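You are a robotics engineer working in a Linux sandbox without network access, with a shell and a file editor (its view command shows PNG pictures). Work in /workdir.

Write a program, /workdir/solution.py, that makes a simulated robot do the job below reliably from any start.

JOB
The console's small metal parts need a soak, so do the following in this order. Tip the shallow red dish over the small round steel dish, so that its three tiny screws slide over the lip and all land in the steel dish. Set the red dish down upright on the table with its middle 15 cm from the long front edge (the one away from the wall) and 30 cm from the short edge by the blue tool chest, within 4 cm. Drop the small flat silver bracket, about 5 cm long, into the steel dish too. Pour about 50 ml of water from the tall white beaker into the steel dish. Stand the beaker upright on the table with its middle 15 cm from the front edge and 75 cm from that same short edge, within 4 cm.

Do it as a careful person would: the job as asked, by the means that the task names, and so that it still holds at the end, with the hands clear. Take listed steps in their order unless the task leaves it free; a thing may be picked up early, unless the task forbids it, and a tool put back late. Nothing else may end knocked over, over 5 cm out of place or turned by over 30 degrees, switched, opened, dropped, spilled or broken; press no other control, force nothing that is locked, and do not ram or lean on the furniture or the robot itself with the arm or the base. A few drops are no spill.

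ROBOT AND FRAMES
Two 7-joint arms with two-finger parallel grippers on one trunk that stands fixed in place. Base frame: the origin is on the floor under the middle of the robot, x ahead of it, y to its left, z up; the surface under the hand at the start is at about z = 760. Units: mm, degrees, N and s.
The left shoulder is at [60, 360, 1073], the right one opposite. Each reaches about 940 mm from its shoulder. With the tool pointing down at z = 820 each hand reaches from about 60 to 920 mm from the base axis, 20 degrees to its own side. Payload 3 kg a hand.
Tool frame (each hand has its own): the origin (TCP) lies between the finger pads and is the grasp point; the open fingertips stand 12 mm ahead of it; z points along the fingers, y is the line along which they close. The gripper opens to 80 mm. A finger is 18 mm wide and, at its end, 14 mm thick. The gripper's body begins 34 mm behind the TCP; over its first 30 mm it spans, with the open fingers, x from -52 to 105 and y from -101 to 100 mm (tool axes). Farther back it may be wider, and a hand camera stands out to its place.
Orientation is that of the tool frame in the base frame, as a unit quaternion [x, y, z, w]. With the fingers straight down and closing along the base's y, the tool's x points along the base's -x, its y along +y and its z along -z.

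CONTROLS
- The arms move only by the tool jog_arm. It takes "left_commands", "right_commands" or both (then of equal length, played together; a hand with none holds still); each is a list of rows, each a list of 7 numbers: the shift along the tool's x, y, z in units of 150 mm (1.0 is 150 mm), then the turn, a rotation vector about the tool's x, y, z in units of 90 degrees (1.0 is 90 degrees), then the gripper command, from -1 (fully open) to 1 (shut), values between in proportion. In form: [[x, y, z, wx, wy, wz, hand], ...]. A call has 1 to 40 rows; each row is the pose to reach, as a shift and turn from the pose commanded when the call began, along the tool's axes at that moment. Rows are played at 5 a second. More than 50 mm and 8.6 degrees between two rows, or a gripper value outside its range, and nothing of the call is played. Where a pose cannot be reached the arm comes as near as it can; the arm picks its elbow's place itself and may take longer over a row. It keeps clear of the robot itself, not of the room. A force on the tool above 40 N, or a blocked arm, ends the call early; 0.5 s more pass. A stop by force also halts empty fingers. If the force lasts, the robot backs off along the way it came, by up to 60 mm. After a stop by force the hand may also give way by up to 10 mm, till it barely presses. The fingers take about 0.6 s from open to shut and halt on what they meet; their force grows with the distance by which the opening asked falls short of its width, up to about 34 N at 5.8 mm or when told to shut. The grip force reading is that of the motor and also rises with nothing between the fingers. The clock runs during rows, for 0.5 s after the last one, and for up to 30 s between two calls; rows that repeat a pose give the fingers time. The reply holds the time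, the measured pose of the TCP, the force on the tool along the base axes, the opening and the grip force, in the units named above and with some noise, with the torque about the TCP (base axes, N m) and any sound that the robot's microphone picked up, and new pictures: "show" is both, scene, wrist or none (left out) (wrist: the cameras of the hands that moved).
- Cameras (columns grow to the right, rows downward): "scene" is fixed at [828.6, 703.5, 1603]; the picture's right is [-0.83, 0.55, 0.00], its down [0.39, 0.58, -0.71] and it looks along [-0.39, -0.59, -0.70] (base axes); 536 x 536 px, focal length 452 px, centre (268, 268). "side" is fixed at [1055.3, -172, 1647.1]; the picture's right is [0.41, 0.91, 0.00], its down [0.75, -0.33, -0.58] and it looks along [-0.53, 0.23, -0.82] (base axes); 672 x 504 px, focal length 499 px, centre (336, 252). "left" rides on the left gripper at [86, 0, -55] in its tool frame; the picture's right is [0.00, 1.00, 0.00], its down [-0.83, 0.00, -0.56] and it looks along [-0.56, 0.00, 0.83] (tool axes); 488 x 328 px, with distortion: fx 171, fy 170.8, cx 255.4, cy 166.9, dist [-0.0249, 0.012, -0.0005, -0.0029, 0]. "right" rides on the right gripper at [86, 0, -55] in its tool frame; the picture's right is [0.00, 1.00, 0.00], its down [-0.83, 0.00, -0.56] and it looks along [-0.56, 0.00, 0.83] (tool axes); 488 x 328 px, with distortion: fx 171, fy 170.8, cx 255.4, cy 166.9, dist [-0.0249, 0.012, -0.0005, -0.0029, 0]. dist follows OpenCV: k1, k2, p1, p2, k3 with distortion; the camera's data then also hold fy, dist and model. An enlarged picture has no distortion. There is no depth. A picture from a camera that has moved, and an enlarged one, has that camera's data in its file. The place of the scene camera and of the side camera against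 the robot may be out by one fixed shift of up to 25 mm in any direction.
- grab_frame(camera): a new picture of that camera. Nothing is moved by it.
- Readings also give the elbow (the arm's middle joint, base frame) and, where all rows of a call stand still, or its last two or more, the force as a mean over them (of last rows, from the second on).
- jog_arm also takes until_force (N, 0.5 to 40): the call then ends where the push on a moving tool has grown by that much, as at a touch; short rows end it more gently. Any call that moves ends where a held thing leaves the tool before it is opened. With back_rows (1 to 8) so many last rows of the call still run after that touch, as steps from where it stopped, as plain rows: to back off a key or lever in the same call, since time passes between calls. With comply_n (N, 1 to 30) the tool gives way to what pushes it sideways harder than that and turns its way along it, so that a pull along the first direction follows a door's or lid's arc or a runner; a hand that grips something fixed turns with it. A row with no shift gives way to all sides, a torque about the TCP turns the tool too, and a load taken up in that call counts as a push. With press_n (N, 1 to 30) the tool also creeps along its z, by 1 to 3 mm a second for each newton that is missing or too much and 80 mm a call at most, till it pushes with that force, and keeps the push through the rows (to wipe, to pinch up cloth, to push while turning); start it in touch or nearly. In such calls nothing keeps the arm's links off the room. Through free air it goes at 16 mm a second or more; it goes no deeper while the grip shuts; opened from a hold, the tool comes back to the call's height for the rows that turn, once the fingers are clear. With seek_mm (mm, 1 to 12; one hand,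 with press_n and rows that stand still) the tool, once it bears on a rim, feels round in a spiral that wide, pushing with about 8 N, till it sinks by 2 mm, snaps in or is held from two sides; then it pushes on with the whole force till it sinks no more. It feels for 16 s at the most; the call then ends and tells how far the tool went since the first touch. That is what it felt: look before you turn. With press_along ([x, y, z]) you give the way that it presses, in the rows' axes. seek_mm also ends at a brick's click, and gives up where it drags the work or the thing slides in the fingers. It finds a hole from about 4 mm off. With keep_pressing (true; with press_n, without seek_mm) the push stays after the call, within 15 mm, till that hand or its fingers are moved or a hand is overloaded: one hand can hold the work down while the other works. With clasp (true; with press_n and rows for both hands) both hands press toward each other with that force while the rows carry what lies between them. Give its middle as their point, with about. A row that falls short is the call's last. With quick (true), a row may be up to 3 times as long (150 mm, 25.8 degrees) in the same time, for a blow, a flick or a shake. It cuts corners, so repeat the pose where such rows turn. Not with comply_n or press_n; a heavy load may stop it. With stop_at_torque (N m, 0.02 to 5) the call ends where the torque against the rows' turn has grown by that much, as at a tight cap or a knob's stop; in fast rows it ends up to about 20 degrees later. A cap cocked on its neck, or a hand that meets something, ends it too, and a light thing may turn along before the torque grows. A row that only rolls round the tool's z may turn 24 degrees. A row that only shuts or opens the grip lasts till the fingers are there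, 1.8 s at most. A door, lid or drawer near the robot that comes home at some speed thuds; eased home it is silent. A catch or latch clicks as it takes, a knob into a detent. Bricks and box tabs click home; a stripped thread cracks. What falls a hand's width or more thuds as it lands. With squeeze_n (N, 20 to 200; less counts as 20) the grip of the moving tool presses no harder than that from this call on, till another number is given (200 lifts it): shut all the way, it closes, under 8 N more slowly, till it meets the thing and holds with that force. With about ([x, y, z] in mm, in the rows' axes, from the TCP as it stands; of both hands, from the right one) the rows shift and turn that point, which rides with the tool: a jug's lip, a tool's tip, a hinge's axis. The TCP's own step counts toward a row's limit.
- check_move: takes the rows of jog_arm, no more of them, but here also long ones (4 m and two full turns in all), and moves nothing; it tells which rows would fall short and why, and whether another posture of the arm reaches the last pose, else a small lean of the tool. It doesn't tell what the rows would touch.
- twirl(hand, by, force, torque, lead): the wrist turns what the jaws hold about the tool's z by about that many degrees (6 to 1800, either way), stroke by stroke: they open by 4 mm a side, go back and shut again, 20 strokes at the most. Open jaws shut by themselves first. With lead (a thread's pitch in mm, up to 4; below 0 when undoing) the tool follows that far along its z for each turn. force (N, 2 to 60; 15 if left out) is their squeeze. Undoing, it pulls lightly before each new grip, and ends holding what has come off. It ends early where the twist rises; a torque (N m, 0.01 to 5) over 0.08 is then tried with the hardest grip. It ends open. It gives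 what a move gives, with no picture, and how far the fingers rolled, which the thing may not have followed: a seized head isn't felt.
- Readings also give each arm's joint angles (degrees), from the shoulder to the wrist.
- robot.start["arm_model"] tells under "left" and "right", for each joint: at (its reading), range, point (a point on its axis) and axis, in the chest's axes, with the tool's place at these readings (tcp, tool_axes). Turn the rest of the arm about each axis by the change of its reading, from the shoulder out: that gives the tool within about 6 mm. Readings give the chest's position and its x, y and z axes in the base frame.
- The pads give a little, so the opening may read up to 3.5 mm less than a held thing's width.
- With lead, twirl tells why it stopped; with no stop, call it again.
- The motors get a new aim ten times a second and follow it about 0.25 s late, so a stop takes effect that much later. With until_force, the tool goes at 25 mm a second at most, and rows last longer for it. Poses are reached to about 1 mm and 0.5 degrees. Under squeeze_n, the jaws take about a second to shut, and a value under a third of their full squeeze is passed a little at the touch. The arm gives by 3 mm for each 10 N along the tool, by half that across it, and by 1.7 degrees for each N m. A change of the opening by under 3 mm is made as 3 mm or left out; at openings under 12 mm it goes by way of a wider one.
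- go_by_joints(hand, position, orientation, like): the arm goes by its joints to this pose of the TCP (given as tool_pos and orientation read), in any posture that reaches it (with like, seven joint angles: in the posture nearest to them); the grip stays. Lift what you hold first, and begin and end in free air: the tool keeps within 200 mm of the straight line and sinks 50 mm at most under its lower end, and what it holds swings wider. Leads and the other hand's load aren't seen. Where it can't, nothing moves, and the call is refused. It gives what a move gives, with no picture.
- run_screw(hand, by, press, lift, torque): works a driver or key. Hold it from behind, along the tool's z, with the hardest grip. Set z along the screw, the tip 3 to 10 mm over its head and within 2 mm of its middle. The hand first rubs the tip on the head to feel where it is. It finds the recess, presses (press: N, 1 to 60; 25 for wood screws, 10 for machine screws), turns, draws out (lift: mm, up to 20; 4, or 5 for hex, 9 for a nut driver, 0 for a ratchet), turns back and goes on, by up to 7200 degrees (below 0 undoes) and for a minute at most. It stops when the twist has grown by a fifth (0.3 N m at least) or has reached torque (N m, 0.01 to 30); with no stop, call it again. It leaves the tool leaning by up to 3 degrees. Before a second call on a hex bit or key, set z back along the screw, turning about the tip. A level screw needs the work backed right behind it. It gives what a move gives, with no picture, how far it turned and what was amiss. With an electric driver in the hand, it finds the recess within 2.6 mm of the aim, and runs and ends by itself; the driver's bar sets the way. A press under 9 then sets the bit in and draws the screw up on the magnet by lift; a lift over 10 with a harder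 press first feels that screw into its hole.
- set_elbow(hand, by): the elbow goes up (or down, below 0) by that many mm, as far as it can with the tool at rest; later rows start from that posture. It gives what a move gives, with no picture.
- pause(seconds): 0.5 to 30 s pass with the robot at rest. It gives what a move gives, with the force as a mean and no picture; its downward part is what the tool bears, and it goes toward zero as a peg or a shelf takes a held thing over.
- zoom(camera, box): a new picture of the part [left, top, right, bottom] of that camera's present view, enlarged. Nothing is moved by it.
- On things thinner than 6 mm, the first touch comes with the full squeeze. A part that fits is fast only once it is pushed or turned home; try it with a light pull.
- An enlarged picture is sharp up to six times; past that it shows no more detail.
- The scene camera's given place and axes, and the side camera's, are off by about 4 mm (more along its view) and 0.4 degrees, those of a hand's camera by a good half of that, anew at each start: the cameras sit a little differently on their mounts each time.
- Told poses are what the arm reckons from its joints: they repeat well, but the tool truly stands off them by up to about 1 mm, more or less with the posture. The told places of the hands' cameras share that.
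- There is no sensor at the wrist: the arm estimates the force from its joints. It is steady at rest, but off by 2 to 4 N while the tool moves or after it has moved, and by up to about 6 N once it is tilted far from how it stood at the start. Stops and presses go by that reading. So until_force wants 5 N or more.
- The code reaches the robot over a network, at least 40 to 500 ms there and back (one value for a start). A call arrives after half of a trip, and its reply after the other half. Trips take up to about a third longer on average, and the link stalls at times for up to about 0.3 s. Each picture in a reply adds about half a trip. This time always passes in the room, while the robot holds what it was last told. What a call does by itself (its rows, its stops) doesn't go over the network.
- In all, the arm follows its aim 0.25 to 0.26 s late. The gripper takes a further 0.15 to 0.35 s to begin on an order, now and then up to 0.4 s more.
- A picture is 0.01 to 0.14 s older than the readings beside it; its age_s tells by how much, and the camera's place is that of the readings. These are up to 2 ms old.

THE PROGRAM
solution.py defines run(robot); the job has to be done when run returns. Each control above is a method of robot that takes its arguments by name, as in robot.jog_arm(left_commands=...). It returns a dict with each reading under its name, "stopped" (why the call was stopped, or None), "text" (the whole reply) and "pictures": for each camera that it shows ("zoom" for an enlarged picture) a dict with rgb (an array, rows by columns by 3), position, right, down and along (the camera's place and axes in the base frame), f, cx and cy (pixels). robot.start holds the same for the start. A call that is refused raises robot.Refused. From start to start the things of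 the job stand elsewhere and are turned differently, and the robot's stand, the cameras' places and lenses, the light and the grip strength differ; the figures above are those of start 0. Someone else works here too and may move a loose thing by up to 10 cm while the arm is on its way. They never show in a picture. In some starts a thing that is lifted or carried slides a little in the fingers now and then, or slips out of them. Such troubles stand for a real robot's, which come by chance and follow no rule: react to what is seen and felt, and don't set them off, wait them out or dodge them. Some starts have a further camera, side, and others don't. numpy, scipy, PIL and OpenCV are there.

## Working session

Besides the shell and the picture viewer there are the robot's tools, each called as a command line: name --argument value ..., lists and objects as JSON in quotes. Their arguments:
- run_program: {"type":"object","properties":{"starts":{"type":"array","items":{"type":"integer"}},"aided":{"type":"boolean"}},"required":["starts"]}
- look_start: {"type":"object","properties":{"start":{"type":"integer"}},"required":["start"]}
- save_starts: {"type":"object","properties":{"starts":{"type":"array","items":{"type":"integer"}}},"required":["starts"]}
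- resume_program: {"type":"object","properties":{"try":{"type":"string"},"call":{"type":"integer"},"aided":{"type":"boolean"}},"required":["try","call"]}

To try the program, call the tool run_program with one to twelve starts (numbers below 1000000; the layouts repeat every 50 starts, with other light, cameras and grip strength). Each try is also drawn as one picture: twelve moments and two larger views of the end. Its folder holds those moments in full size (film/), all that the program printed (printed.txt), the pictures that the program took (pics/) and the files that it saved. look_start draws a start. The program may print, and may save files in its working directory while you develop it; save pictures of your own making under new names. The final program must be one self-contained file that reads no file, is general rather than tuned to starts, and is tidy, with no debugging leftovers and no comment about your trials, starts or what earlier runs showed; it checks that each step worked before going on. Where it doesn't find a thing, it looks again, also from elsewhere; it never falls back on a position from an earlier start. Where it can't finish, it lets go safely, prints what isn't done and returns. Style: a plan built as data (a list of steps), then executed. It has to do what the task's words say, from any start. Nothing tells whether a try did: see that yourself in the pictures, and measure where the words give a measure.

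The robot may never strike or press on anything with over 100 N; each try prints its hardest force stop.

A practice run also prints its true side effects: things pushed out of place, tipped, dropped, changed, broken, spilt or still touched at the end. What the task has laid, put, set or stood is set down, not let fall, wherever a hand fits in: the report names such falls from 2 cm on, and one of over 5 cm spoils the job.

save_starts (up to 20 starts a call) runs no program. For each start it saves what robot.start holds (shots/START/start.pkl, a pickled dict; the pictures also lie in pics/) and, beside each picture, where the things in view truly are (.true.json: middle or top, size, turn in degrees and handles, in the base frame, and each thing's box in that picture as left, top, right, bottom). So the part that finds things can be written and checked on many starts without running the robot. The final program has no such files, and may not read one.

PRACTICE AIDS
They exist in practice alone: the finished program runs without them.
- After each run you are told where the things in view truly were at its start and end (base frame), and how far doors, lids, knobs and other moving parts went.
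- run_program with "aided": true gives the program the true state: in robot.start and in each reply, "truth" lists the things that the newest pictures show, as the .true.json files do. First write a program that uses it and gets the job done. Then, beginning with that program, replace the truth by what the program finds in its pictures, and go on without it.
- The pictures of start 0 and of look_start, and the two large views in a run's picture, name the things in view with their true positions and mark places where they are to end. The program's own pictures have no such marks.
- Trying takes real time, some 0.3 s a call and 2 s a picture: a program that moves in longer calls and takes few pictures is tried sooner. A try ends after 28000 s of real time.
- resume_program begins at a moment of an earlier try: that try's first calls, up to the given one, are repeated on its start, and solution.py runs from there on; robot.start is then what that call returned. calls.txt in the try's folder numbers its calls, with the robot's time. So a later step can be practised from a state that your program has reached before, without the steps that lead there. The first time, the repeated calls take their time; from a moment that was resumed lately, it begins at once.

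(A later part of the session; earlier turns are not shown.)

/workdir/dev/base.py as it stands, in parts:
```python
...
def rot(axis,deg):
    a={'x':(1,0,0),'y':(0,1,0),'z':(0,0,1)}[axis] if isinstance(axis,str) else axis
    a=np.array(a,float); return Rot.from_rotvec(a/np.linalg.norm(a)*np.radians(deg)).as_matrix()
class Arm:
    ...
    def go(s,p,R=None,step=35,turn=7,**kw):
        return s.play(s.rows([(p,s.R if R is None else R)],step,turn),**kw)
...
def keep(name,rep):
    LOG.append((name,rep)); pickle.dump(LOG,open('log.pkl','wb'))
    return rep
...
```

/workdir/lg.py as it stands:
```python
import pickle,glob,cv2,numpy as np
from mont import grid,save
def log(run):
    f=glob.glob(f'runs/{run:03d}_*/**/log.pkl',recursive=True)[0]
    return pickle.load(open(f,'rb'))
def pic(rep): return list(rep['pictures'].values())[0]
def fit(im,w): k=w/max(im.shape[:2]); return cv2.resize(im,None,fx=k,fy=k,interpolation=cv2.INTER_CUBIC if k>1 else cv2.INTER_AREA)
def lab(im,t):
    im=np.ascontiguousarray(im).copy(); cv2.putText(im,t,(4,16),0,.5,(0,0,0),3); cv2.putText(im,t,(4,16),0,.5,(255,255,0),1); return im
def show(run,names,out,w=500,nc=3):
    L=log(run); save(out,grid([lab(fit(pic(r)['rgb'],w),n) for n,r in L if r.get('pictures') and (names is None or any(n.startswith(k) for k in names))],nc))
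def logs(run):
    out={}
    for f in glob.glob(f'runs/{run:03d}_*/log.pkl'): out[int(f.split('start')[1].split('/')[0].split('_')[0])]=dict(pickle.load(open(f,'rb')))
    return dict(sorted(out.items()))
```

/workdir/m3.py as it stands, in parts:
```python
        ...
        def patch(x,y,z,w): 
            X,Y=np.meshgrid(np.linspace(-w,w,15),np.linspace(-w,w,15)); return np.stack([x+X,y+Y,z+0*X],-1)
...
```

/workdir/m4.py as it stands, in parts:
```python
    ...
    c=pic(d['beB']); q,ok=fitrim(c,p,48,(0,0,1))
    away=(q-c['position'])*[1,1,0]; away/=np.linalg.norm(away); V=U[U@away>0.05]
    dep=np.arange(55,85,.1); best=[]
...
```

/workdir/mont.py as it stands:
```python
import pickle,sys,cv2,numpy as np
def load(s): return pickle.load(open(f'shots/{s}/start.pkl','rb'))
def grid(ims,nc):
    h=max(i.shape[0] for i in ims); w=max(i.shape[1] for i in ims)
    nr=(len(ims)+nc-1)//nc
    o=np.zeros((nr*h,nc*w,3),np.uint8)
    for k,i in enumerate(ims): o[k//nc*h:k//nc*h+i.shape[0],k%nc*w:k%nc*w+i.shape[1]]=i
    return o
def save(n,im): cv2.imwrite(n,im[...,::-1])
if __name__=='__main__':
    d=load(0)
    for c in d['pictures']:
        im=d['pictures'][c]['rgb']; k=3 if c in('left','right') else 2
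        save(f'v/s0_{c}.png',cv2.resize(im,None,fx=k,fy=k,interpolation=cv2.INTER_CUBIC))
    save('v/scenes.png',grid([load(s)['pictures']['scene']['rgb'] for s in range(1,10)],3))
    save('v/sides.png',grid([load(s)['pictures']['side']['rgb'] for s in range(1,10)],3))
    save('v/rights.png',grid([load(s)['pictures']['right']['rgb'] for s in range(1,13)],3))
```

```bash
cd /workdir && mkdir -p src && cat > src/a_geom.py <<'E'
"""Put the console's screws and bracket into the steel dish and add 50 ml of water.

The job is the list PLAN at the end of this file. Lengths are in mm, angles in
degrees, and poses are 4 x 4 matrices in the robot's base frame.
"""
from dataclasses import dataclass
from itertools import product

import cv2
import numpy as np
from numpy.linalg import inv, norm
from scipy import ndimage, optimize
from scipy.spatial.transform import Rotation

TABLE_Z = 760.0


class Setback(Exception):
    """A step did not work this time and may be tried again."""


class Unfinished(Exception):
    """The job cannot be taken any further."""


# ---------------------------------------------------------------- geometry

def shift(x, y, z):
    pose = np.eye(4)
    pose[:3, 3] = x, y, z
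    return pose


def turn(axis, angle):
    pose = np.eye(4)
    pose[:3, :3] = Rotation.from_euler(axis, angle, degrees=True).as_matrix()
    return pose


DOWN = turn("y", 180)


def raised(pose, by):
    return shift(0, 0, by) @ pose


def at_height(pose, z):
    return raised(pose, z - pose[2, 3])


def moved(pose, points):
    return np.asarray(points, float) @ pose[:3, :3].T + pose[:3, 3]


def xyz(x, y, z):
    return np.stack(np.broadcast_arrays(x, y, z), axis=-1).astype(float)


def around(radius, angle, z=0.0):
    return xyz(radius * np.cos(np.radians(angle)), radius * np.sin(np.radians(angle)), z)


def rotation_between(a, b):
    """The rotation vector that turns pose a into pose b, in a's axes."""
    return Rotation.from_matrix(a[:3, :3].T @ b[:3, :3]).as_rotvec(degrees=True)


def apart(a, b):
    """Distance and angle between two poses."""
    return norm(a[:3, 3] - b[:3, 3]), norm(rotation_between(a, b))


def blend(a, b, share):
    pose = shift(*(a[:3, 3] + share * (b[:3, 3] - a[:3, 3])))
    part = Rotation.from_rotvec(share * rotation_between(a, b), degrees=True)
    pose[:3, :3] = a[:3, :3] @ part.as_matrix()
    return pose


def stepped(start, poses, step, swing):
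    """The way from start through the poses, in steps of at most step mm and swing degrees."""
    way = []
    for a, b in zip([start, *poses], poses):
        distance, angle = apart(a, b)
        count = max(1, int(np.ceil(max(distance / step, angle / swing))))
        way += [blend(a, b, (k + 1) / count) for k in range(count)]
    return way


def tilt_of(pose):
    return np.degrees(np.arccos(np.clip(pose[2, 2], -1, 1)))


def box_points(xs, ys, zs):
    axes = [np.linspace(low, high, 2 + int((high - low) / 15)) for low, high in (xs, ys, zs)]
    return np.array(list(product(*axes)))


# ---------------------------------------------------------------- the things

@dataclass(frozen=True)
class Vessel:
    """A round vessel. Its frame lies in the middle of its rim, with z up."""
    name: str
    colour: str
    radius: float
    foot_radius: float
    height: float
    wall: float

    @property
    def flare(self):
        return np.degrees(np.arctan2(self.radius - self.foot_radius, self.height))

    def outer(self, depth):
        return self.radius - (self.radius - self.foot_radius) * depth / self.height

    def inner(self, depth):
        return self.outer(depth) - self.wall

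    def outline(self):
        depth = np.linspace(0, self.height, 3 + int(self.height / 10))[:, None]
        return around(self.outer(depth), np.arange(0, 360, 15), -depth).reshape(-1, 3)

    def volume(self, level, tilt=0.0):
        """Millilitres under a surface that meets the wall's low side level mm under the rim."""
        depth = np.linspace(level, self.height - self.wall, 500)
        radius = self.inner(depth)
        chord = self.inner(level) - (depth - level) / max(np.tan(np.radians(tilt)), 1e-9)
        half = np.arccos(np.clip(chord / radius, -1, 1))
        area = radius ** 2 * (half - np.sin(2 * half) / 2)
        return area.mean() * (depth[-1] - depth[0]) / 1000

    def brim_tilt(self, millilitres):
        """The tilt at which so much water just reaches the lip."""
        tilts = np.arange(88, 0, -0.5)
        return np.interp(millilitres, [self.volume(0, tilt) for tilt in tilts], tilts)


@dataclass(frozen=True)
class Plate:
    """A small flat part. Its frame lies in the middle of its top, with x along it."""
    name: str
    length: float
    width: float
    height: float

    def outline(self):
        x, y = self.length / 2, self.width / 2
        return box_points((-x, x), (-y, y), (-self.height, 0))


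RED_DISH = Vessel("red dish", "red", radius=42, foot_radius=34.3, height=19, wall=1.6)
STEEL_DISH = Vessel("steel dish", "grey", radius=45, foot_radius=42, height=35, wall=1)
BEAKER = Vessel("beaker", "grey", radius=48, foot_radius=44.3, height=130, wall=2.2)
BRACKET = Plate("bracket", length=44, width=14, height=10)


E
cat > src/b_vision.py <<'E'
# ---------------------------------------------------------------- pictures

def ramp(value, low, high):
    return np.clip((value - low) / (high - low), 0, 1)


class View:
    """A picture that is read at points in space.

    Its layers hold, per pixel, the tone (log red/green, log green/blue, log green, each
    less that of the brown table top) and how far the pixel is table, grey or red.
    """

    def __init__(self, picture, tool=None, opening=0.0):
        self.camera, self.tool, self.opening = picture, tool, opening
        self.eye = np.array(picture["position"], float)
        self.axes = np.array([picture[axis] for axis in ("right", "down", "along")], float)
        self.size = np.array(picture["rgb"].shape[1::-1])
        logs = np.log(cv2.GaussianBlur(np.float32(picture["rgb"]), (0, 0), 0.6) + 8)
        tone = np.dstack([logs[..., 0] - logs[..., 1], logs[..., 1] - logs[..., 2], logs[..., 1]])
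        brown = np.float32([0.31, 0.27, 4.45])
        brownish = (abs(tone - brown) < [0.12, 0.15, 0.5]).all(axis=-1)
        if brownish.mean() > 0.1:
            brown = np.median(tone[brownish], axis=0)
        tone -= brown
        redder, yellower, lighter = tone.transpose(2, 0, 1)
        table = (abs(redder) < 0.12) & (abs(yellower) < 0.12) & (redder + yellower > -0.17)
        self.layers = {
            "tone": tone,
            "table": np.float32(table & (lighter > -0.9) & (lighter < 0.55)),
            "grey": ramp(-redder - yellower, 0.15, 0.35) * ramp(redder, -0.6, -0.45)
            * ramp(-redder, 0.02, 0.12),
            "red": ramp(redder - yellower, 0.1, 0.35) * ramp(redder, -0.15, 0.05),
        }

    def pixels(self, points):
        camera = self.camera
        local = (np.asarray(points, float) - self.eye) @ self.axes.T
        depth = np.maximum(local[..., 2], 1.0)
        x, y = local[..., 0] / depth, local[..., 1] / depth
        if camera.get("dist") is not None:
            k1, k2, p1, p2, k3 = camera["dist"]
            r2 = x * x + y * y
            gain = 1 + r2 * (k1 + r2 * (k2 + r2 * k3))
            x, y = (x * gain + 2 * p1 * x * y + p2 * (r2 + 2 * x * x),
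                    y * gain + p1 * (r2 + 2 * y * y) + 2 * p2 * x * y)
        return np.stack([camera["cx"] + camera["f"] * x,
                         camera["cy"] + camera.get("fy", camera["f"]) * y], axis=-1)

    def behind_hand(self, points):
        """Which points the camera's own fingers and gripper body hide."""
        hidden = np.zeros(points.shape[:-1], bool)
        if self.tool is not None:
            eye = moved(inv(self.tool), self.eye)
            rays = moved(inv(self.tool), points) - eye
            for face in (10, -10):
                share = (face - eye[0]) / np.minimum(rays[..., 0], -1e-6)
                y, z = eye[1] + share * rays[..., 1], eye[2] + share * rays[..., 2]
                beside = abs(y) - self.opening / 2
                finger = (z < 16) & (beside > -3) & (beside < 18 + 14 * ramp(-z, 0, 20))
                hidden |= (share < 1) & (finger | (z < -31 - face / 5))
        return hidden

    def read(self, layer, points):
        """A layer's values at a 2-d array of points; NaN where a point is not in sight."""
        where = self.pixels(points)
        lost = ((where < 1) | (where > self.size - 1)).any(axis=-1) | self.behind_hand(points)
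        where = np.float32(np.clip(where, 0, self.size) - 0.5)
        values = cv2.remap(self.layers[layer], where[..., 0], where[..., 1], cv2.INTER_LINEAR)
        values[lost] = np.nan
        return values


class Patch:
    """A level rectangle of the room, in square cells."""

    def __init__(self, low, high, cell):
        self.cell = cell
        self.x = np.arange(low[0], high[0], cell)[:, None]
        self.y = np.arange(low[1], high[1], cell)[None, :]

    @classmethod
    def about(cls, pose, reach, cell):
        return cls(pose[:2, 3] - reach, pose[:2, 3] + reach, cell)

    def points(self, z):
        return xyz(self.x, self.y, z)

    def offsets(self, reach):
        """The x and y of the cells of a kernel that reaches so far from its middle."""
        count = int(reach / self.cell) + 1
        return np.mgrid[-count:count + 1, -count:count + 1] * self.cell

    def peak(self, score):
        row, column = np.unravel_index(np.argmax(score), score.shape)
        return score[row, column], self.x[row, 0], self.y[0, column]


WORKSPACE = ((100, -800), (1050, 800))


def correlate(image, kernel):
    return cv2.filter2D(np.float32(np.nan_to_num(image)), -1, np.float32(kernel),
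                        borderType=cv2.BORDER_CONSTANT)


def mean_over(image, mask):
    return correlate(image, mask / mask.sum())


# ---------------------------------------------------------------- finding things

def find_edge(views, inward, span):
    """The table's edge whose inward normal is near the angle inward, as normal and offset."""
    offsets = np.arange(-900, 600, 2.0)[:, None]
    best = (0.0, None, None)
    for angle in inward + np.arange(-12, 12.1, 0.5):
        points = moved(turn("z", angle), xyz(offsets, np.arange(*span, 8), TABLE_Z))
        score = 0
        for view in views:
            table = np.nan_to_num(view.read("table", points), nan=0.5).mean(axis=1)
            behind = ndimage.uniform_filter1d(table, 31)
            tone = view.read("tone", points) * [4, 4, 1]
            step = np.nan_to_num(norm(np.roll(tone, 2, axis=0) - np.roll(tone, -2, axis=0), axis=-1))
            score += ((step / (step + 0.4)).mean(axis=1) * np.roll(behind, -18) ** 2
                      * (1.2 - np.roll(behind, 18)) / len(views))
        if score.max() > best[0]:
            best = (score.max(), around(1, angle)[:2], offsets[score.argmax(), 0])
    return best


def find_table(views):
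    """The frame of the table's front right corner: x away from the front edge, y to the left."""
    sure_front, front, front_offset = find_edge(views, 0, (-450, 450))
    sure_side, side, side_offset = find_edge(views[:1], 90, (-700, -350))
    if min(sure_front, sure_side) < 0.2:
        return None
    corner = np.linalg.solve([front, side], [front_offset, side_offset])
    return shift(*corner, TABLE_Z) @ turn("z", np.degrees(np.arctan2(front[1], front[0])))


def spot_vessel(views, patch, allowed, vessel):
    """Where a round rim of the vessel's size, height and colour shows best: score and pose."""
    x, y = patch.offsets(vessel.radius + 14)
    radius, bearing = np.hypot(x, y), np.arctan2(y, x)
    rim = np.exp(-((radius - vessel.radius) / 2.5) ** 2)
    rim /= rim.sum()
    outside = abs(radius - vessel.radius - 9) < 4
    points = patch.points(TABLE_Z + vessel.height)
    score = 0
    for view in views:
        tone = view.read("tone", points) * [3, 3, 1]
        dx, dy = np.gradient(tone, patch.cell, axis=(0, 1))
        energy = (dx * dx + dy * dy).sum(axis=-1) + 0.04 ** 2
        roundness = (correlate((dx * dx - dy * dy).sum(axis=-1) / energy, rim * np.cos(2 * bearing))
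                     + correlate((2 * dx * dy).sum(axis=-1) / energy, rim * np.sin(2 * bearing)))
        colour = view.read(vessel.colour, points)
        filled = mean_over(colour, radius < vessel.radius - 2) - 0.7 * mean_over(colour, outside)
        found = np.maximum(roundness, 0) * np.maximum(filled, 0)
        score += (found + 3 * ndimage.maximum_filter(found, 3)) / (4 * len(views))
    best, x, y = patch.peak(score * allowed)
    return best, shift(x, y, TABLE_Z + vessel.height)


def spot_plate(views, patch, allowed, plate, angles=range(0, 180, 15)):
    """Where a silvery strip of the plate's size lies on bare table: score and pose."""
    x, y = patch.offsets(plate.length / 2 + 20)
    points = patch.points(TABLE_Z + 2)
    layers = []
    for view in views:
        silver = view.read("grey", points) * ramp(view.read("tone", points)[..., 2], -0.3, 0.1)
        layers.append((silver, view.read("table", points)))
    found = []
    for angle in angles:
        along, across, _ = np.moveaxis(abs(moved(turn("z", -angle), xyz(x, y, 0))), -1, 0)
        beyond = np.maximum(along - plate.length / 2, across - plate.width / 2)
        strip = ramp(-beyond, -patch.cell / 2, patch.cell / 2)
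        score = 0
        for silver, table in layers:
            filled = (np.sqrt(np.maximum(mean_over(silver, strip * (along < plate.length / 4))
                                         * mean_over(silver, strip * (along >= plate.length / 4)), 0))
                      - mean_over(silver, (beyond < 6) * (1 - strip)))
            score += np.maximum(filled, 0) * mean_over(table, abs(beyond - 9) < 3) ** 3 / len(views)
        found.append((*patch.peak(score * allowed), angle))
    best, x, y, angle = max(found)
    return best, shift(x, y, TABLE_Z + plate.height) @ turn("z", angle)


def fit_rim(view, vessel, pose, spans=(7, 3, 1.5), may_tilt=False):
    """Refine a vessel's pose on the outer edge of its rim; also the share of the rim that fits."""
    angles = np.arange(0, 360, 2.0)
    contrast = {RED_DISH: (1, -0.5, 0), STEEL_DISH: (-1, -1, 0), BEAKER: (-1, -1, 1)}[vessel]
    for span in spans:
        radii, cell = np.linspace(vessel.radius - span, vessel.radius + span, 61, retstep=True)
        signal = view.read("tone", moved(pose, around(radii, angles[:, None]))) @ contrast
        seen = np.isfinite(signal).all(axis=1)
        if seen.mean() < 0.3:
            return pose, 0.0
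        fall = -ndimage.gaussian_filter1d(signal[seen], 0.4 / cell, axis=1, order=1)
        rays = moved(pose, around(radii[fall.argmax(axis=1)], angles[seen])) - view.eye

        def varied(change, pose=pose):
            lean = turn("xy", change[3:]) if may_tilt else np.eye(4)
            return pose @ shift(*change[:3]) @ lean

        def misfit(change, rays=rays, varied=varied):
            normal, middle = varied(change)[:3, 2:].T
            hits = view.eye + rays * ((middle - view.eye) @ normal / (rays @ normal))[:, None]
            return norm(hits - middle, axis=1) - vessel.radius

        fit = optimize.least_squares(misfit, np.zeros(5 if may_tilt else 3), loss="cauchy",
                                     f_scale=span / 6)
        pose = varied(fit.x)
    return pose, np.mean(abs(fit.fun) < 0.5)


def water_level(view, vessel, pose):
    """How far under the rim the far wall turns darker and bluer, or None if it nowhere does."""
    away = moved(inv(pose), view.eye)
    angles = np.degrees(np.arctan2(-away[1], -away[0])) + np.arange(-60, 61)
    depths, cell = np.linspace(8, vessel.height - 12, 1000, retstep=True)
    wall = around(vessel.inner(depths[:, None]), angles, -depths[:, None])
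    tone = view.read("tone", moved(pose, wall))
    mouth = away + (wall - away) * (away[2] / (away[2] + depths))[:, None, None]
    tone[norm(mouth, axis=-1) > vessel.inner(0) - 3] = np.nan
    fine, broad = (np.nan_to_num(ndimage.gaussian_filter1d(tone, blur / cell, axis=0, order=1))
                   / cell for blur in (0.5, 1.2))
    darker = np.clip(-fine[..., 2], -0.08, 0.08).mean(axis=1)
    bluer = -(broad[..., 0] + broad[..., 1] / 2).mean(axis=1)
    line = np.argmax(darker * (abs(depths - depths[bluer.argmax()]) < 2))
    return depths[line] if bluer.max() > 0.004 and darker[line] > 0.01 else None


class Relief:
    """An upper bound on how high the clutter stands: space is free where table shows through it."""

    def __init__(self, table):
        self.patch = Patch(*WORKSPACE, 5.0)
        self.levels = TABLE_Z + np.arange(4, 200, 8)
        on_table = (moved(inv(table), self.patch.points(TABLE_Z))[..., :2] > 10).all(axis=-1)
        self.solid = np.repeat(on_table[None], len(self.levels), axis=0)

    def carve(self, view):
        rows, columns = np.nonzero(self.solid[0])
        for part in np.array_split(np.arange(len(rows)), 4):
            row, column = rows[part], columns[part]
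            points = xyz(self.patch.x[row, 0], self.patch.y[0, column], self.levels[:, None])
            self.solid[:, row, column] &= ~(view.read("table", points) > 0.9)

    def heights(self):
        return TABLE_Z + 8.0 * self.solid.sum(axis=0) * self.solid[0]


E
cat > t1.py <<'E'
from lg import *
import time
exec(open('src/a_geom.py').read()+open('src/b_vision.py').read())
def truth(rep): return {t['name']:t for t in rep.get('truth',[])}
def tool(rep,s):
    T=shift(*rep[s+'_tool_pos']); T[:3,:3]=Rotation.from_quat(rep[s+'_orientation']).as_matrix(); return T
def hv(c):
    M=np.array([c['right'],c['down'],c['along']]); Mt=np.array([[0,1,0],[-.826,0,-.5637],[-.5637,0,.826]])
    T=np.eye(4); T[:3,:3]=M.T@Mt; T[:3,3]=c['position']-T[:3,:3]@[85.5,0,-55]; return View(c,T,80)
NAMES={RED_DISH:'screw dish',STEEL_DISH:'steel rinse dish',BEAKER:'water beaker',BRACKET:'drive bracket'}
np.set_printoptions(precision=1,suppress=True)
if __name__=='__main__':
  D=logs(6); ims=[]
  for s,d in D.items():
    t0=time.time()
    T=truth(d['start']); V=[hv(pic(d[k])) for k in('sur_r','sur_l')]
    tb=find_table(V); print(s,'table',tb[:2,3]-(np.array(T['work table']['centre'][:2])-[520,870]),round(tb[1,0],3),'%.2f %.2f'%(find_edge(V,0,(-450,450))[0],find_edge(V[:1],90,(-700,-350))[0]),end=' ')
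    P=Patch(*WORKSPACE,2.5); al=(moved(inv(tb),P.points(760))[...,:2]>30).all(-1)
    for th,n in NAMES.items():
        f=spot_plate if th is BRACKET else spot_vessel
        sc,p=f(V,P,al,th); tp=T[n]['centre'][:2]
        s2,p2=f(V,P,al&(norm(P.points(0)[...,:2]-tp,axis=-1)>50),th)
        print('|',th.name[:5],'%.2f/%.2f'%(sc,s2),p[:2,3]-tp,end=' ')
    v=hv(pic(d['br'])); P=Patch.about(p,55,.5); sc,p=spot_plate([v],P,1,BRACKET,np.arange(0,180,2)); print('%.2f'%sc,p[:2,3]-tp,(np.degrees(np.arctan2(p[1,0],p[0,0]))-T[n]['yaw']+90)%180-90,round(time.time()-t0,1))
    v=hv(pic(d['beB'])); q,ok=fit_rim(v,BEAKER,shift(*T['water beaker']['centre'][:2],890)); l=water_level(v,BEAKER,q); print('    ',ok,l,BEAKER.volume(l),BEAKER.brim_tilt(BEAKER.volume(l)),BEAKER.brim_tilt(BEAKER.volume(l)-50))
    R=Relief(tb); V+=[hv(pic(d[k])) for k in('fbr','fred')]+[hv(d['start']['pictures'][k]) for k in('left','right')]
    for v in V: R.carve(v)
    if s in (1,8,13):
        ims.append(lab(fit(cv2.applyColorMap(np.uint8((R.heights()[30:,40:290]-760)*1.27),cv2.COLORMAP_TURBO)[...,::-1],750),str(s)))
        im=V[3].camera['rgb'].copy(); im[V[3].layers['table']>0]//=np.uint8([3,1,1]); ims.append(fit(im,720))
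  save('v/a.png',grid(ims,2))
E
python3 t1.py
```

```text
0 table [-110.     8.6] 0.0 0.36 0.49 | red d 0.40/0.16 [-2.5  0. ] | steel 0.76/0.20 [2. 1.] | beake 0.35/0.18 [3.5 6. ] | brack 0.48/0.14 [2.5 2.5] 0.68 [ 1.5 -0.5] 0.0 10.0
     0.9722222222222222 69.11111111111111 340.21201634359653 57.100617629890614 60.43363189667613
1 table [-62.   10.8] 0.0 0.36 0.48 | red d 0.58/0.15 [-2.5  0. ] | steel 0.74/0.23 [1.5 0.5] | beake 0.67/0.14 [ 1.5 -1. ] | brack 0.44/0.21 [5.5 1.5] 0.67 [4.  0.5] -1.0 9.7
     0.9333333333333333 67.8998998998999 347.51293783692944 56.61131545980382 59.94470407749626
2 table [-62.    8.7] 0.0 0.36 0.47 | red d 0.58/0.12 [-5.  0.] | steel 0.77/0.25 [ 1.  -0.5] | beake 0.67/0.14 [ 1.  -0.5] | brack 0.37/0.21 [-1.   0.5] 0.60 [ 1.5 -0.5] 0.0 9.5
     0.9666666666666667 73.51551551551552 313.7596907816655 58.861717019515766 62.224217044542414
4 table [-60.    6.2] 0.0 0.33 0.50 | red d 0.65/0.09 [0.  2.5] | steel 0.75/0.22 [3.  3.5] | beake 0.34/0.13 [1.5 0. ] | brack 0.34/0.13 [7.  5.5] 0.64 [4. 3.] -1.0 9.9
     0.9666666666666667 60.52252252252252 392.23004052231846 53.451770700535626 56.96573180424999
8 table [12.   8.2] 0.0 0.33 0.43 | red d 0.32/0.08 [ 0.  -2.5] | steel 0.76/0.24 [ 2. -2.] | beake 0.35/0.15 [4. 5.] | brack 0.38/0.10 [ 4.5 -2. ] 0.62 [3. 1.] -1.0 9.9
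     0.9777777777777777 71.0930930930931 328.28975433598333 57.89538661624652 61.23656354212491
13 table [-166.   -10.7] 0.0 0.33 0.58 | red d 0.50/0.16 [-7.5 -5. ] | steel 0.76/0.18 [-2.  -2.5] | beake 0.34/0.19 [-3.5 -1.5] | brack 0.17/0.10 [-2.5 -2. ] 0.67 [-0.5 -3. ] 0.0 10.3
     0.8555555555555555 65.25725725725727 363.4820190887989 55.52696210083432 58.88018431839956
```

View /workdir/v/a.png

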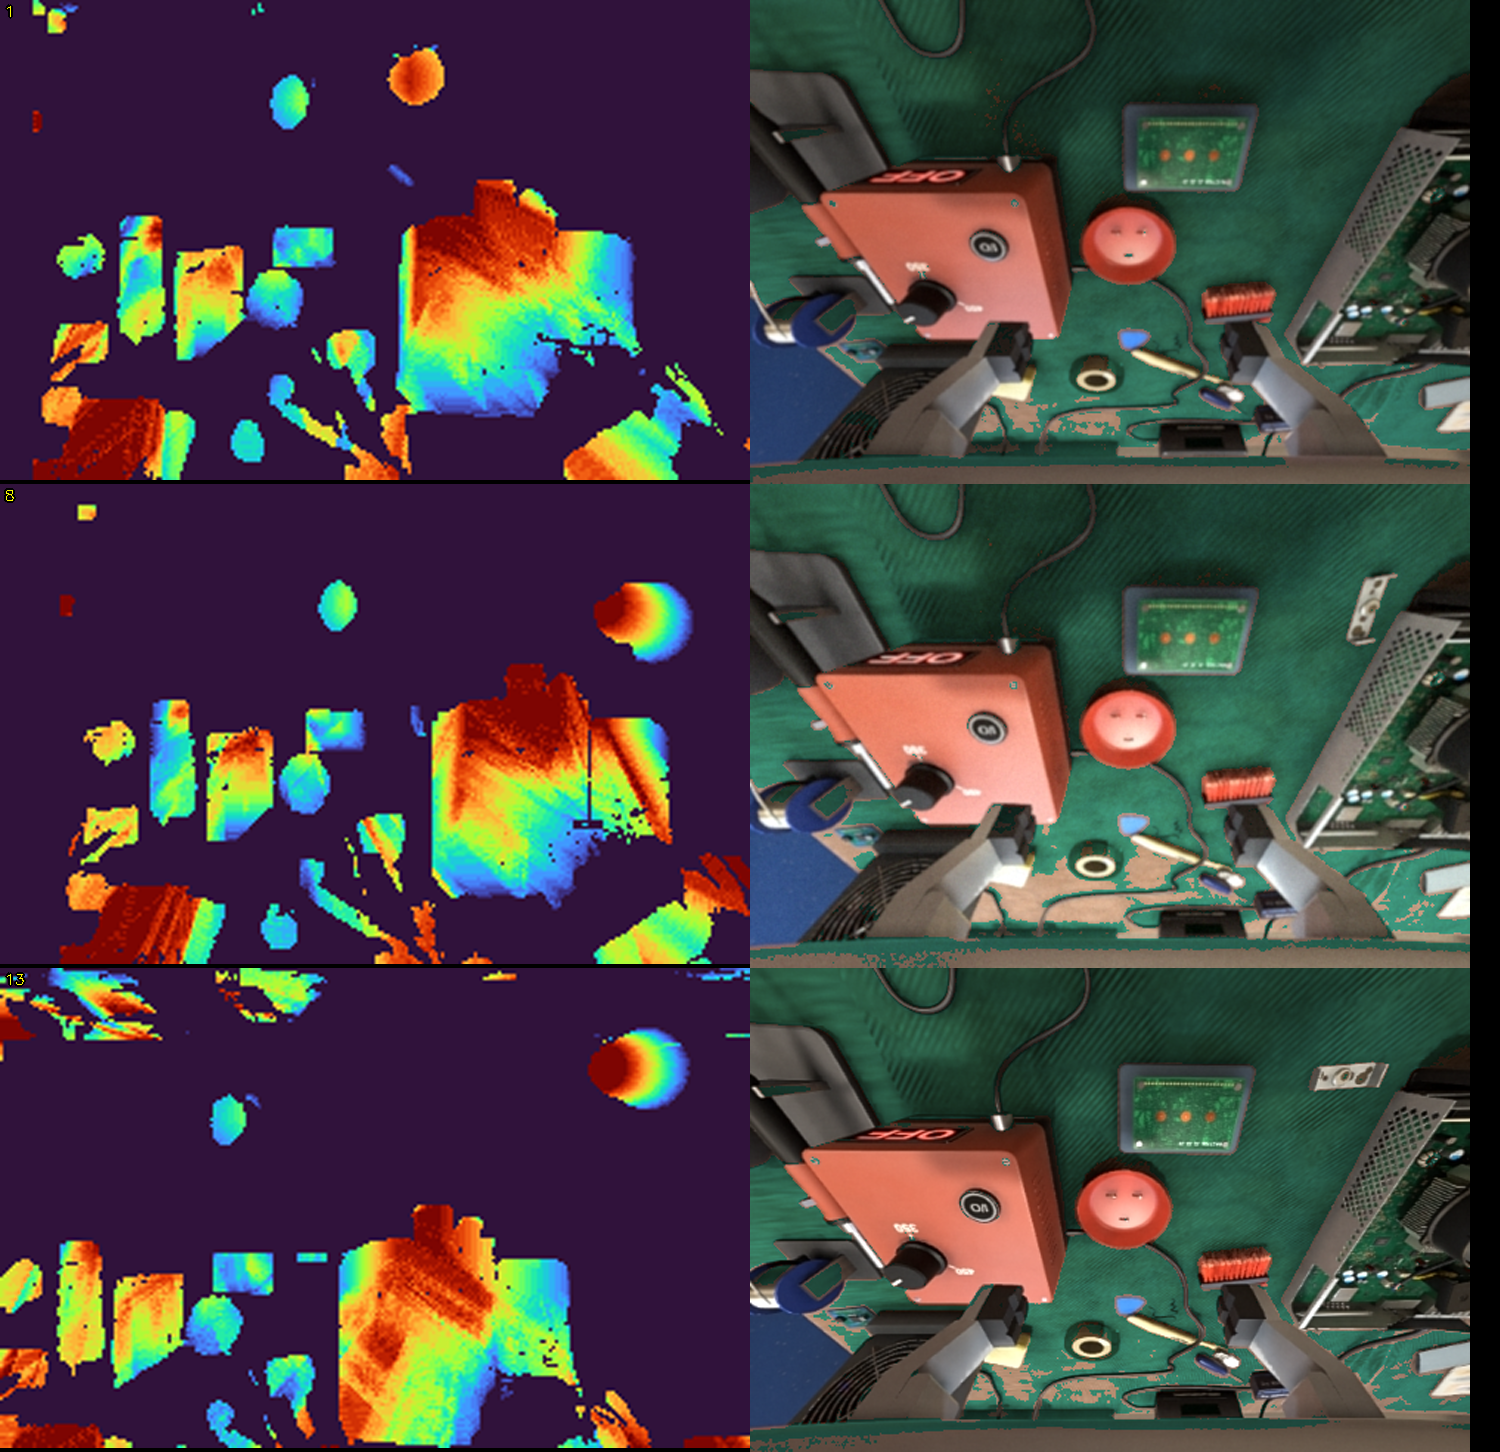

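```bash
cd /workdir && cat > dev/e6.py <<'E'
def run(robot):
    L=Arm(robot,'left'); R=Arm(robot,'right')
    keep('start',robot.start)
    S=DOWN@rot('y',12)
    L.go([520,460,1120],S,step=45)
    for i,y in enumerate((40,-70,-180,-290,-400)):
        R.go([560,y,1100],S,step=45); keep(f'r{i}',robot.grab_frame(camera='right'))
    for i,y in enumerate((100,210,320,430)):
        L.go([530,y,1130],S,step=45); keep(f'l{i}',robot.grab_frame(camera='left'))
E
cat dev/base.py dev/e6.py > solution.py
```

```text
(no output)
```

run_program --starts '[13,24,36]' --aided true

```text
start 13: the program ran to its end; ended at 20 s after 19 calls; force stops 0; side effects: none; picture: runs/008_start13/film.png
truly, at the start (base frame, mm): screw dish middle [840.0, -240.0, 770.0], turned -90.0 degrees; steel rinse dish middle [502.0, -210.0, 778.0], turned 20.0 degrees; work table middle [880.0, 200.0, 383.0], turned -90.0 degrees; drive bracket middle [730.0, -78.0, 765.0], turned 94.0 degrees; water beaker middle [416.0, 429.0, 825.0], turned -128.0 degrees; alcohol bottle cap middle [674.0, 122.0, 924.0], turned -88.0 degrees; flux bottle nozzle cap middle [680.0, 184.0, 857.0], turned -90.0 degrees; isopropyl alcohol bottle middle [674.0, 122.0, 844.0], turned -88.0 degrees; flux bottle middle [680.0, 184.0, 803.0], turned -90.0 degrees; yellow jumper wire middle [868.0, 227.0, 835.0]; console front cover middle [730.0, 101.0, 785.0], turned -90.0 degrees; red jumper wire middle [871.0, 217.0, 829.0]; black jumper wire middle [874.0, 224.0, 830.0]; green jumper wire middle [866.0, 213.0, 822.0]; brown jumper wire middle [878.0, 227.0, 828.0]; blue jumper wire middle [879.0, 220.0, 825.0]
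truly, at the end (base frame, mm): screw dish middle [840.0, -240.0, 770.0], turned -90.0 degrees; steel rinse dish middle [502.0, -210.0, 778.0], turned 20.0 degrees; work table middle [880.0, 200.0, 383.0], turned -90.0 degrees; drive bracket middle [730.0, -78.0, 765.0], turned 94.0 degrees; water beaker middle [416.0, 429.0, 825.0], turned -128.0 degrees; soldering station power key middle [790.0, -322.0, 846.0], slid to -0.0 (shut 0.0, open 2.0); soldering iron lead middle [680.0, -356.0, 769.0]; temperature dial middle [832.0, -374.0, 853.0], turned to -120.0 degrees (shut -120.0, open 120.0); soldering iron middle [807.0, -465.0, 800.0], turned 0.0 degrees; alcohol bottle cap middle [674.0, 122.0, 924.0], turned -88.0 degrees; soldering station middle [820.0, -350.0, 802.0], turned -90.0 degrees; flux bottle nozzle cap middle [680.0, 184.0, 857.0], turned -90.0 degrees; brass wool middle [770.0, -560.0, 782.0], slid to -0.0 (shut 0.0, open 12.0); soldering iron stand middle [800.0, -465.0, 783.0], turned -90.0 degrees; brass wool tip cleaner middle [770.0, -560.0, 774.0], turned -90.0 degrees; practice board middle [755.0, -195.0, 770.0], turned -90.0 degrees
truly, parts that move: soldering station power key slides from 0 (shut) to 2 (open) mm: -0 at the start, -0 to -0 on the way, -0 at the end; temperature dial turns from -120 (shut) to 120 (open) degrees: -120 at the start, -120 to -120 on the way, -120 at the end; near box latch turns from 0 (shut) to 90 (open) degrees: -0 at the start, -0 to -0 on the way, -0 at the end; cooling fan rotor turns from 0 (shut) to 360 (open) degrees: -0 at the start, -0 to -0 on the way, -0 at the end; brass wool slides from 0 (shut) to 12 (open) mm: -0 at the start, -0 to -0 on the way, -0 at the end

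start 24: the program ran to its end; ended at 22 s after 19 calls; force stops 0; side effects: none; picture: runs/008_start24/film.png
truly, at the start (base frame, mm): screw dish middle [690.0, -140.0, 770.0], turned -90.0 degrees; steel rinse dish middle [300.0, -86.0, 778.0], turned 79.0 degrees; work table middle [730.0, 300.0, 383.0], turned -90.0 degrees; drive bracket middle [521.0, 32.0, 765.0], turned 9.0 degrees; water beaker middle [345.0, 454.0, 825.0], turned -155.0 degrees; alcohol bottle cap middle [524.0, 222.0, 924.0], turned -89.0 degrees; flux bottle nozzle cap middle [530.0, 284.0, 857.0], turned -90.0 degrees; soldering station power key middle [640.0, -222.0, 846.0], slid to -0.0 (shut 0.0, open 2.0); isopropyl alcohol bottle middle [524.0, 222.0, 844.0], turned -89.0 degrees; temperature dial middle [682.0, -274.0, 853.0], turned to -120.0 degrees (shut -120.0, open 120.0); soldering iron lead middle [530.0, -256.0, 769.0]; flux bottle middle [530.0, 284.0, 803.0], turned -90.0 degrees; console front cover middle [580.0, 201.0, 785.0], turned -90.0 degrees; soldering station middle [670.0, -250.0, 802.0], turned -90.0 degrees; cooling fan rotor middle [675.0, 163.0, 813.0], turned to -0.0 degrees (shut 0.0, open 360.0); soldering iron middle [657.0, -365.0, 800.0], turned 0.0 degrees
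truly, at the end (base frame, mm): screw dish middle [690.0, -140.0, 770.0], turned -90.0 degrees; steel rinse dish middle [300.0, -86.0, 778.0], turned 79.0 degrees; work table middle [730.0, 300.0, 383.0], turned -90.0 degrees; drive bracket middle [521.0, 32.0, 765.0], turned 9.0 degrees; water beaker middle [345.0, 454.0, 825.0], turned -155.0 degrees; alcohol bottle cap middle [524.0, 222.0, 924.0], turned -89.0 degrees; temperature dial middle [682.0, -274.0, 853.0], turned to -120.0 degrees (shut -120.0, open 120.0); soldering iron middle [657.0, -365.0, 800.0], turned 0.0 degrees; flux bottle nozzle cap middle [530.0, 284.0, 857.0], turned -90.0 degrees; soldering station power key middle [640.0, -222.0, 846.0], slid to -0.0 (shut 0.0, open 2.0); brass wool middle [620.0, -460.0, 782.0], slid to -0.0 (shut 0.0, open 12.0); brass wool tip cleaner middle [620.0, -460.0, 774.0], turned -90.0 degrees; soldering iron stand middle [650.0, -365.0, 783.0], turned -90.0 degrees; soldering station middle [670.0, -250.0, 802.0], turned -90.0 degrees; programmer board middle [711.0, 405.0, 814.0], turned 82.0 degrees; flux bottle middle [530.0, 284.0, 803.0], turned -90.0 degrees
truly, parts that move: soldering station power key slides from 0 (shut) to 2 (open) mm: -0 at the start, -0 to -0 on the way, -0 at the end; temperature dial turns from -120 (shut) to 120 (open) degrees: -120 at the start, -120 to -120 on the way, -120 at the end; cooling fan rotor turns from 0 (shut) to 360 (open) degrees: -0 at the start, -0 to -0 on the way, -0 at the end; resistor box lid turns from 0 (shut) to 105 (open) degrees: -0 at the start, -0 to -0 on the way, -0 at the end; brass wool slides from 0 (shut) to 12 (open) mm: -0 at the start, -0 to -0 on the way, -0 at the end

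start 36: the program ran to its end; ended at 19 s after 19 calls; force stops 0; side effects: none; picture: runs/008_start36/film.png
truly, at the start (base frame, mm): screw dish middle [790.0, -140.0, 770.0], turned -90.0 degrees; steel rinse dish middle [556.0, -66.0, 778.0], turned 53.0 degrees; work table middle [830.0, 300.0, 383.0], turned -90.0 degrees; drive bracket middle [674.0, 5.0, 765.0], turned -165.0 degrees; water beaker middle [554.0, 81.0, 825.0], turned 42.0 degrees; alcohol bottle cap middle [624.0, 222.0, 924.0], turned -89.0 degrees; flux bottle nozzle cap middle [630.0, 284.0, 857.0], turned -90.0 degrees; isopropyl alcohol bottle middle [624.0, 222.0, 844.0], turned -89.0 degrees; flux bottle middle [630.0, 284.0, 803.0], turned -90.0 degrees; console front cover middle [680.0, 201.0, 785.0], turned -90.0 degrees; cooling fan rotor middle [775.0, 163.0, 813.0], turned to -0.0 degrees (shut 0.0, open 360.0); yellow jumper wire middle [818.0, 327.0, 835.0]; red jumper wire middle [822.0, 316.0, 829.0]; green jumper wire middle [816.0, 313.0, 822.0]; black jumper wire middle [824.0, 323.0, 830.0]; brown jumper wire middle [828.0, 327.0, 828.0]
truly, at the end (base frame, mm): screw dish middle [790.0, -140.0, 770.0], turned -90.0 degrees; steel rinse dish middle [556.0, -66.0, 778.0], turned 53.0 degrees; work table middle [830.0, 300.0, 383.0], turned -90.0 degrees; drive bracket middle [674.0, 5.0, 765.0], turned -165.0 degrees; water beaker middle [554.0, 81.0, 825.0], turned 42.0 degrees; alcohol bottle cap middle [624.0, 222.0, 924.0], turned -89.0 degrees; flux bottle nozzle cap middle [630.0, 284.0, 857.0], turned -90.0 degrees; soldering iron middle [757.0, -365.0, 800.0], turned 0.0 degrees; temperature dial middle [782.0, -274.0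, 853.0], turned to -120.0 degrees (shut -120.0, open 120.0); soldering station power key middle [740.0, -222.0, 846.0], slid to -0.0 (shut 0.0, open 2.0); brass wool middle [720.0, -460.0, 782.0], slid to -0.0 (shut 0.0, open 12.0); soldering iron lead middle [630.0, -256.0, 769.0]; brass wool tip cleaner middle [720.0, -460.0, 774.0], turned -90.0 degrees; flux bottle middle [630.0, 284.0, 803.0], turned -90.0 degrees; isopropyl alcohol bottle middle [624.0, 222.0, 844.0], turned -89.0 degrees; soldering iron stand middle [750.0, -365.0, 783.0], turned -90.0 degrees
truly, parts that move: cooling fan rotor turns from 0 (shut) to 360 (open) degrees: -0 at the start, -0 to -0 on the way, -0 at the end; resistor box lid turns from 0 (shut) to 105 (open) degrees: -0 at the start, -0 to -0 on the way, -0 at the end; soldering station power key slides from 0 (shut) to 2 (open) mm: -0 at the start, -0 to -0 on the way, -0 at the end; temperature dial turns from -120 (shut) to 120 (open) degrees: -120 at the start, -120 to -120 on the way, -120 at the end; brass wool slides from 0 (shut) to 12 (open) mm: -0 at the start, -0 to -0 on the way, -0 at the end
```

```bash
cd /workdir && python3 - <<'E'
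s=open('src/b_vision.py').read()
a=s.index('def find_edge'); b=s.index('def spot_vessel')
s=s[:a]+'''def find_edge(views, inward, span):
    """The table's edge whose inward normal is near the angle inward: sharpness, normal, offset.

    The edge is the sharp line at which the longest stretch of plain table top begins.
    """
    offsets = np.arange(-900, 700, 2.0)[:, None]
    best = (0.0, None, None)
    for angle in inward + np.arange(-12, 12.1, 0.5):
        points = moved(turn("z", angle), xyz(offsets, np.arange(*span, 10), TABLE_Z))
        tone = np.hstack([view.read("tone", points) for view in views]) * [3, 3, 1]
        table = np.hstack([view.read("table", points) for view in views]) > 0.5
        step = norm(np.roll(tone, 2, axis=0) - np.roll(tone, -2, axis=0), axis=-1)
        seen = np.maximum(np.isfinite(step).sum(axis=1), 15)
        sharp = np.nansum(ramp(step, 0.15, 0.45), axis=1) / seen
        stretches, count = ndimage.label((sharp < 0.4) & (table.sum(axis=1) / seen > 0.5))
        if count:
            first = np.argmax(stretches == 1 + np.bincount(stretches)[1:].argmax())
            line = sharp * (abs(np.arange(len(sharp)) - first + 2) <= 2)
            if line.sum() / 5 > best[0]:
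                best = (line.sum() / 5, around(1, angle)[:2], offsets[line.argmax(), 0])
    return best


def find_table(views):
    """The frame of the table's front right corner: x away from the front edge, y to the left."""
    rightmost = sorted(views, key=lambda view: view.eye[1])[:2]
    sharp_front, front, front_offset = find_edge(views, 0, (-450, 500))
    sharp_side, side, side_offset = find_edge(rightmost, 90, (-750, -380))
    if min(sharp_front, sharp_side) < 0.4 or abs(front @ side) > 0.07:
        return None
    corner = np.linalg.solve([front, side], [front_offset, side_offset])
    return shift(*corner, TABLE_Z) @ turn("z", np.degrees(np.arctan2(front[1], front[0])))


'''+s[b:]
a=s.index('class Relief')
s=s[:a]+'''def measure_relief(sweeps, patch):
    """The height of the clutter in each cell: where neighbouring views of a sweep agree best."""
    rises = np.arange(0, 200, 5.0)
    costs = []
    for rise in rises:
        points = patch.points(TABLE_Z + rise)
        total, count = 0.1, 0.3
        for views in sweeps:
            marks = [view.read("marks", points) for view in views]
            for one, other in zip(marks, marks[1:]):
                difference = cv2.transform(abs(one - other), np.ones((1, 3)))
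                seen = np.isfinite(difference)
                total = total + np.minimum(np.where(seen, difference, 0), 0.6)
                count = count + seen
        cost = np.float32(total / count)
        costs.append(sum(cv2.GaussianBlur(cost, (0, 0), blur / patch.cell) for blur in (4, 12)))
    ground = np.array([view.read("table", patch.points(TABLE_Z)) for views in sweeps for view in views])
    bare = (ground > 0.5).sum(axis=0) >= np.minimum(2, np.isfinite(ground).sum(axis=0))
    return ndimage.median_filter(np.where(bare, 0, rises[np.argmin(costs, axis=0)]), 5)


'''
s=s.replace('''            "tone": tone,
''','''            "tone": tone,
            "marks": np.tanh((tone - 0.8 * cv2.GaussianBlur(tone, (0, 0), 3)) * np.float32([4, 4, 3])),
''')
open('src/b_vision.py','w').write(s)
E
cat > t2.py <<'E'
from t1 import *
D=logs(8); ims=[]
for s,d in D.items():
    t0=time.time()
    T=truth(d['start']); S=[[hv(pic(d[k])) for k in d if k[0]==h] for h in 'rl']; V=S[0]+S[1]
    tb=find_table(V); print(s,'table',tb[:2,3]-(np.array(T['work table']['centre'][:2])-[520,870]),round(tb[1,0],3),'%.2f %.2f'%(find_edge(V,0,(-450,500))[0],find_edge(V[3:5],90,(-750,-380))[0]),round(time.time()-t0,1),end=' ')
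    P=Patch(*WORKSPACE,2.5); al=(moved(inv(tb),P.points(760))[...,:2]>30).all(-1)
    for th,n in NAMES.items():
        f=spot_plate if th is BRACKET else spot_vessel
        W=[V[i] for i in (0,2,5,7)]
        sc,p=f(W,P,al,th); tp=T[n]['centre'][:2]
        s2,p2=f(W,P,al&(norm(P.points(0)[...,:2]-tp,axis=-1)>50),th)
        print('|',th.name[:5],'%.2f/%.2f'%(sc,s2),p[:2,3]-tp,end=' ')
    t0=time.time();P=Patch((200,-560),(1000,600),2.5); H=measure_relief(S,P); print(time.time()-t0)
    im=fit(cv2.applyColorMap(np.uint8(H*1.27),cv2.COLORMAP_TURBO)[...,::-1],880).copy()
    for i in range(20,320,12):
        for j in range(10,464,14):
            if H[i,j]>0: cv2.putText(im,str(int(H[i,j])),(int(j*880/464)-8,int(i*880/464)+4),0,.33,(255,255,255),1)
    ims.append(lab(im,str(s)))
ims.append(fit(V[1].camera['rgb'],880))
save('v/a.png',grid(ims,2))
E
python3 t2.py
```

```text
13 table [ 6.  -3.2] 0.0 0.67 0.79 17.8 | red d 0.40/0.13 [-5.  -2.5] | steel 0.74/0.20 [-2.  0.] | beake 0.30/0.07 [-1.  -1.5] | brack 0.48/0.08 [-2.5 -4.5] 5.696189641952515Traceback (most recent call last):
  File "/workdir/t2.py", line 6, in <module>
    tb=find_table(V); print(s,'table',tb[:2,3]-(np.array(T['work table']['centre'][:2])-[520,870]),round(tb[1,0],3),'%.2f %.2f'%(find_edge(V,0,(-450,500))[0],find_edge(V[3:5],90,(-750,-380))[0]),round(time.time()-t0,1),end=' ')
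                                      ~~^^^^^^
TypeError: 'NoneType' object is not subscriptable
```

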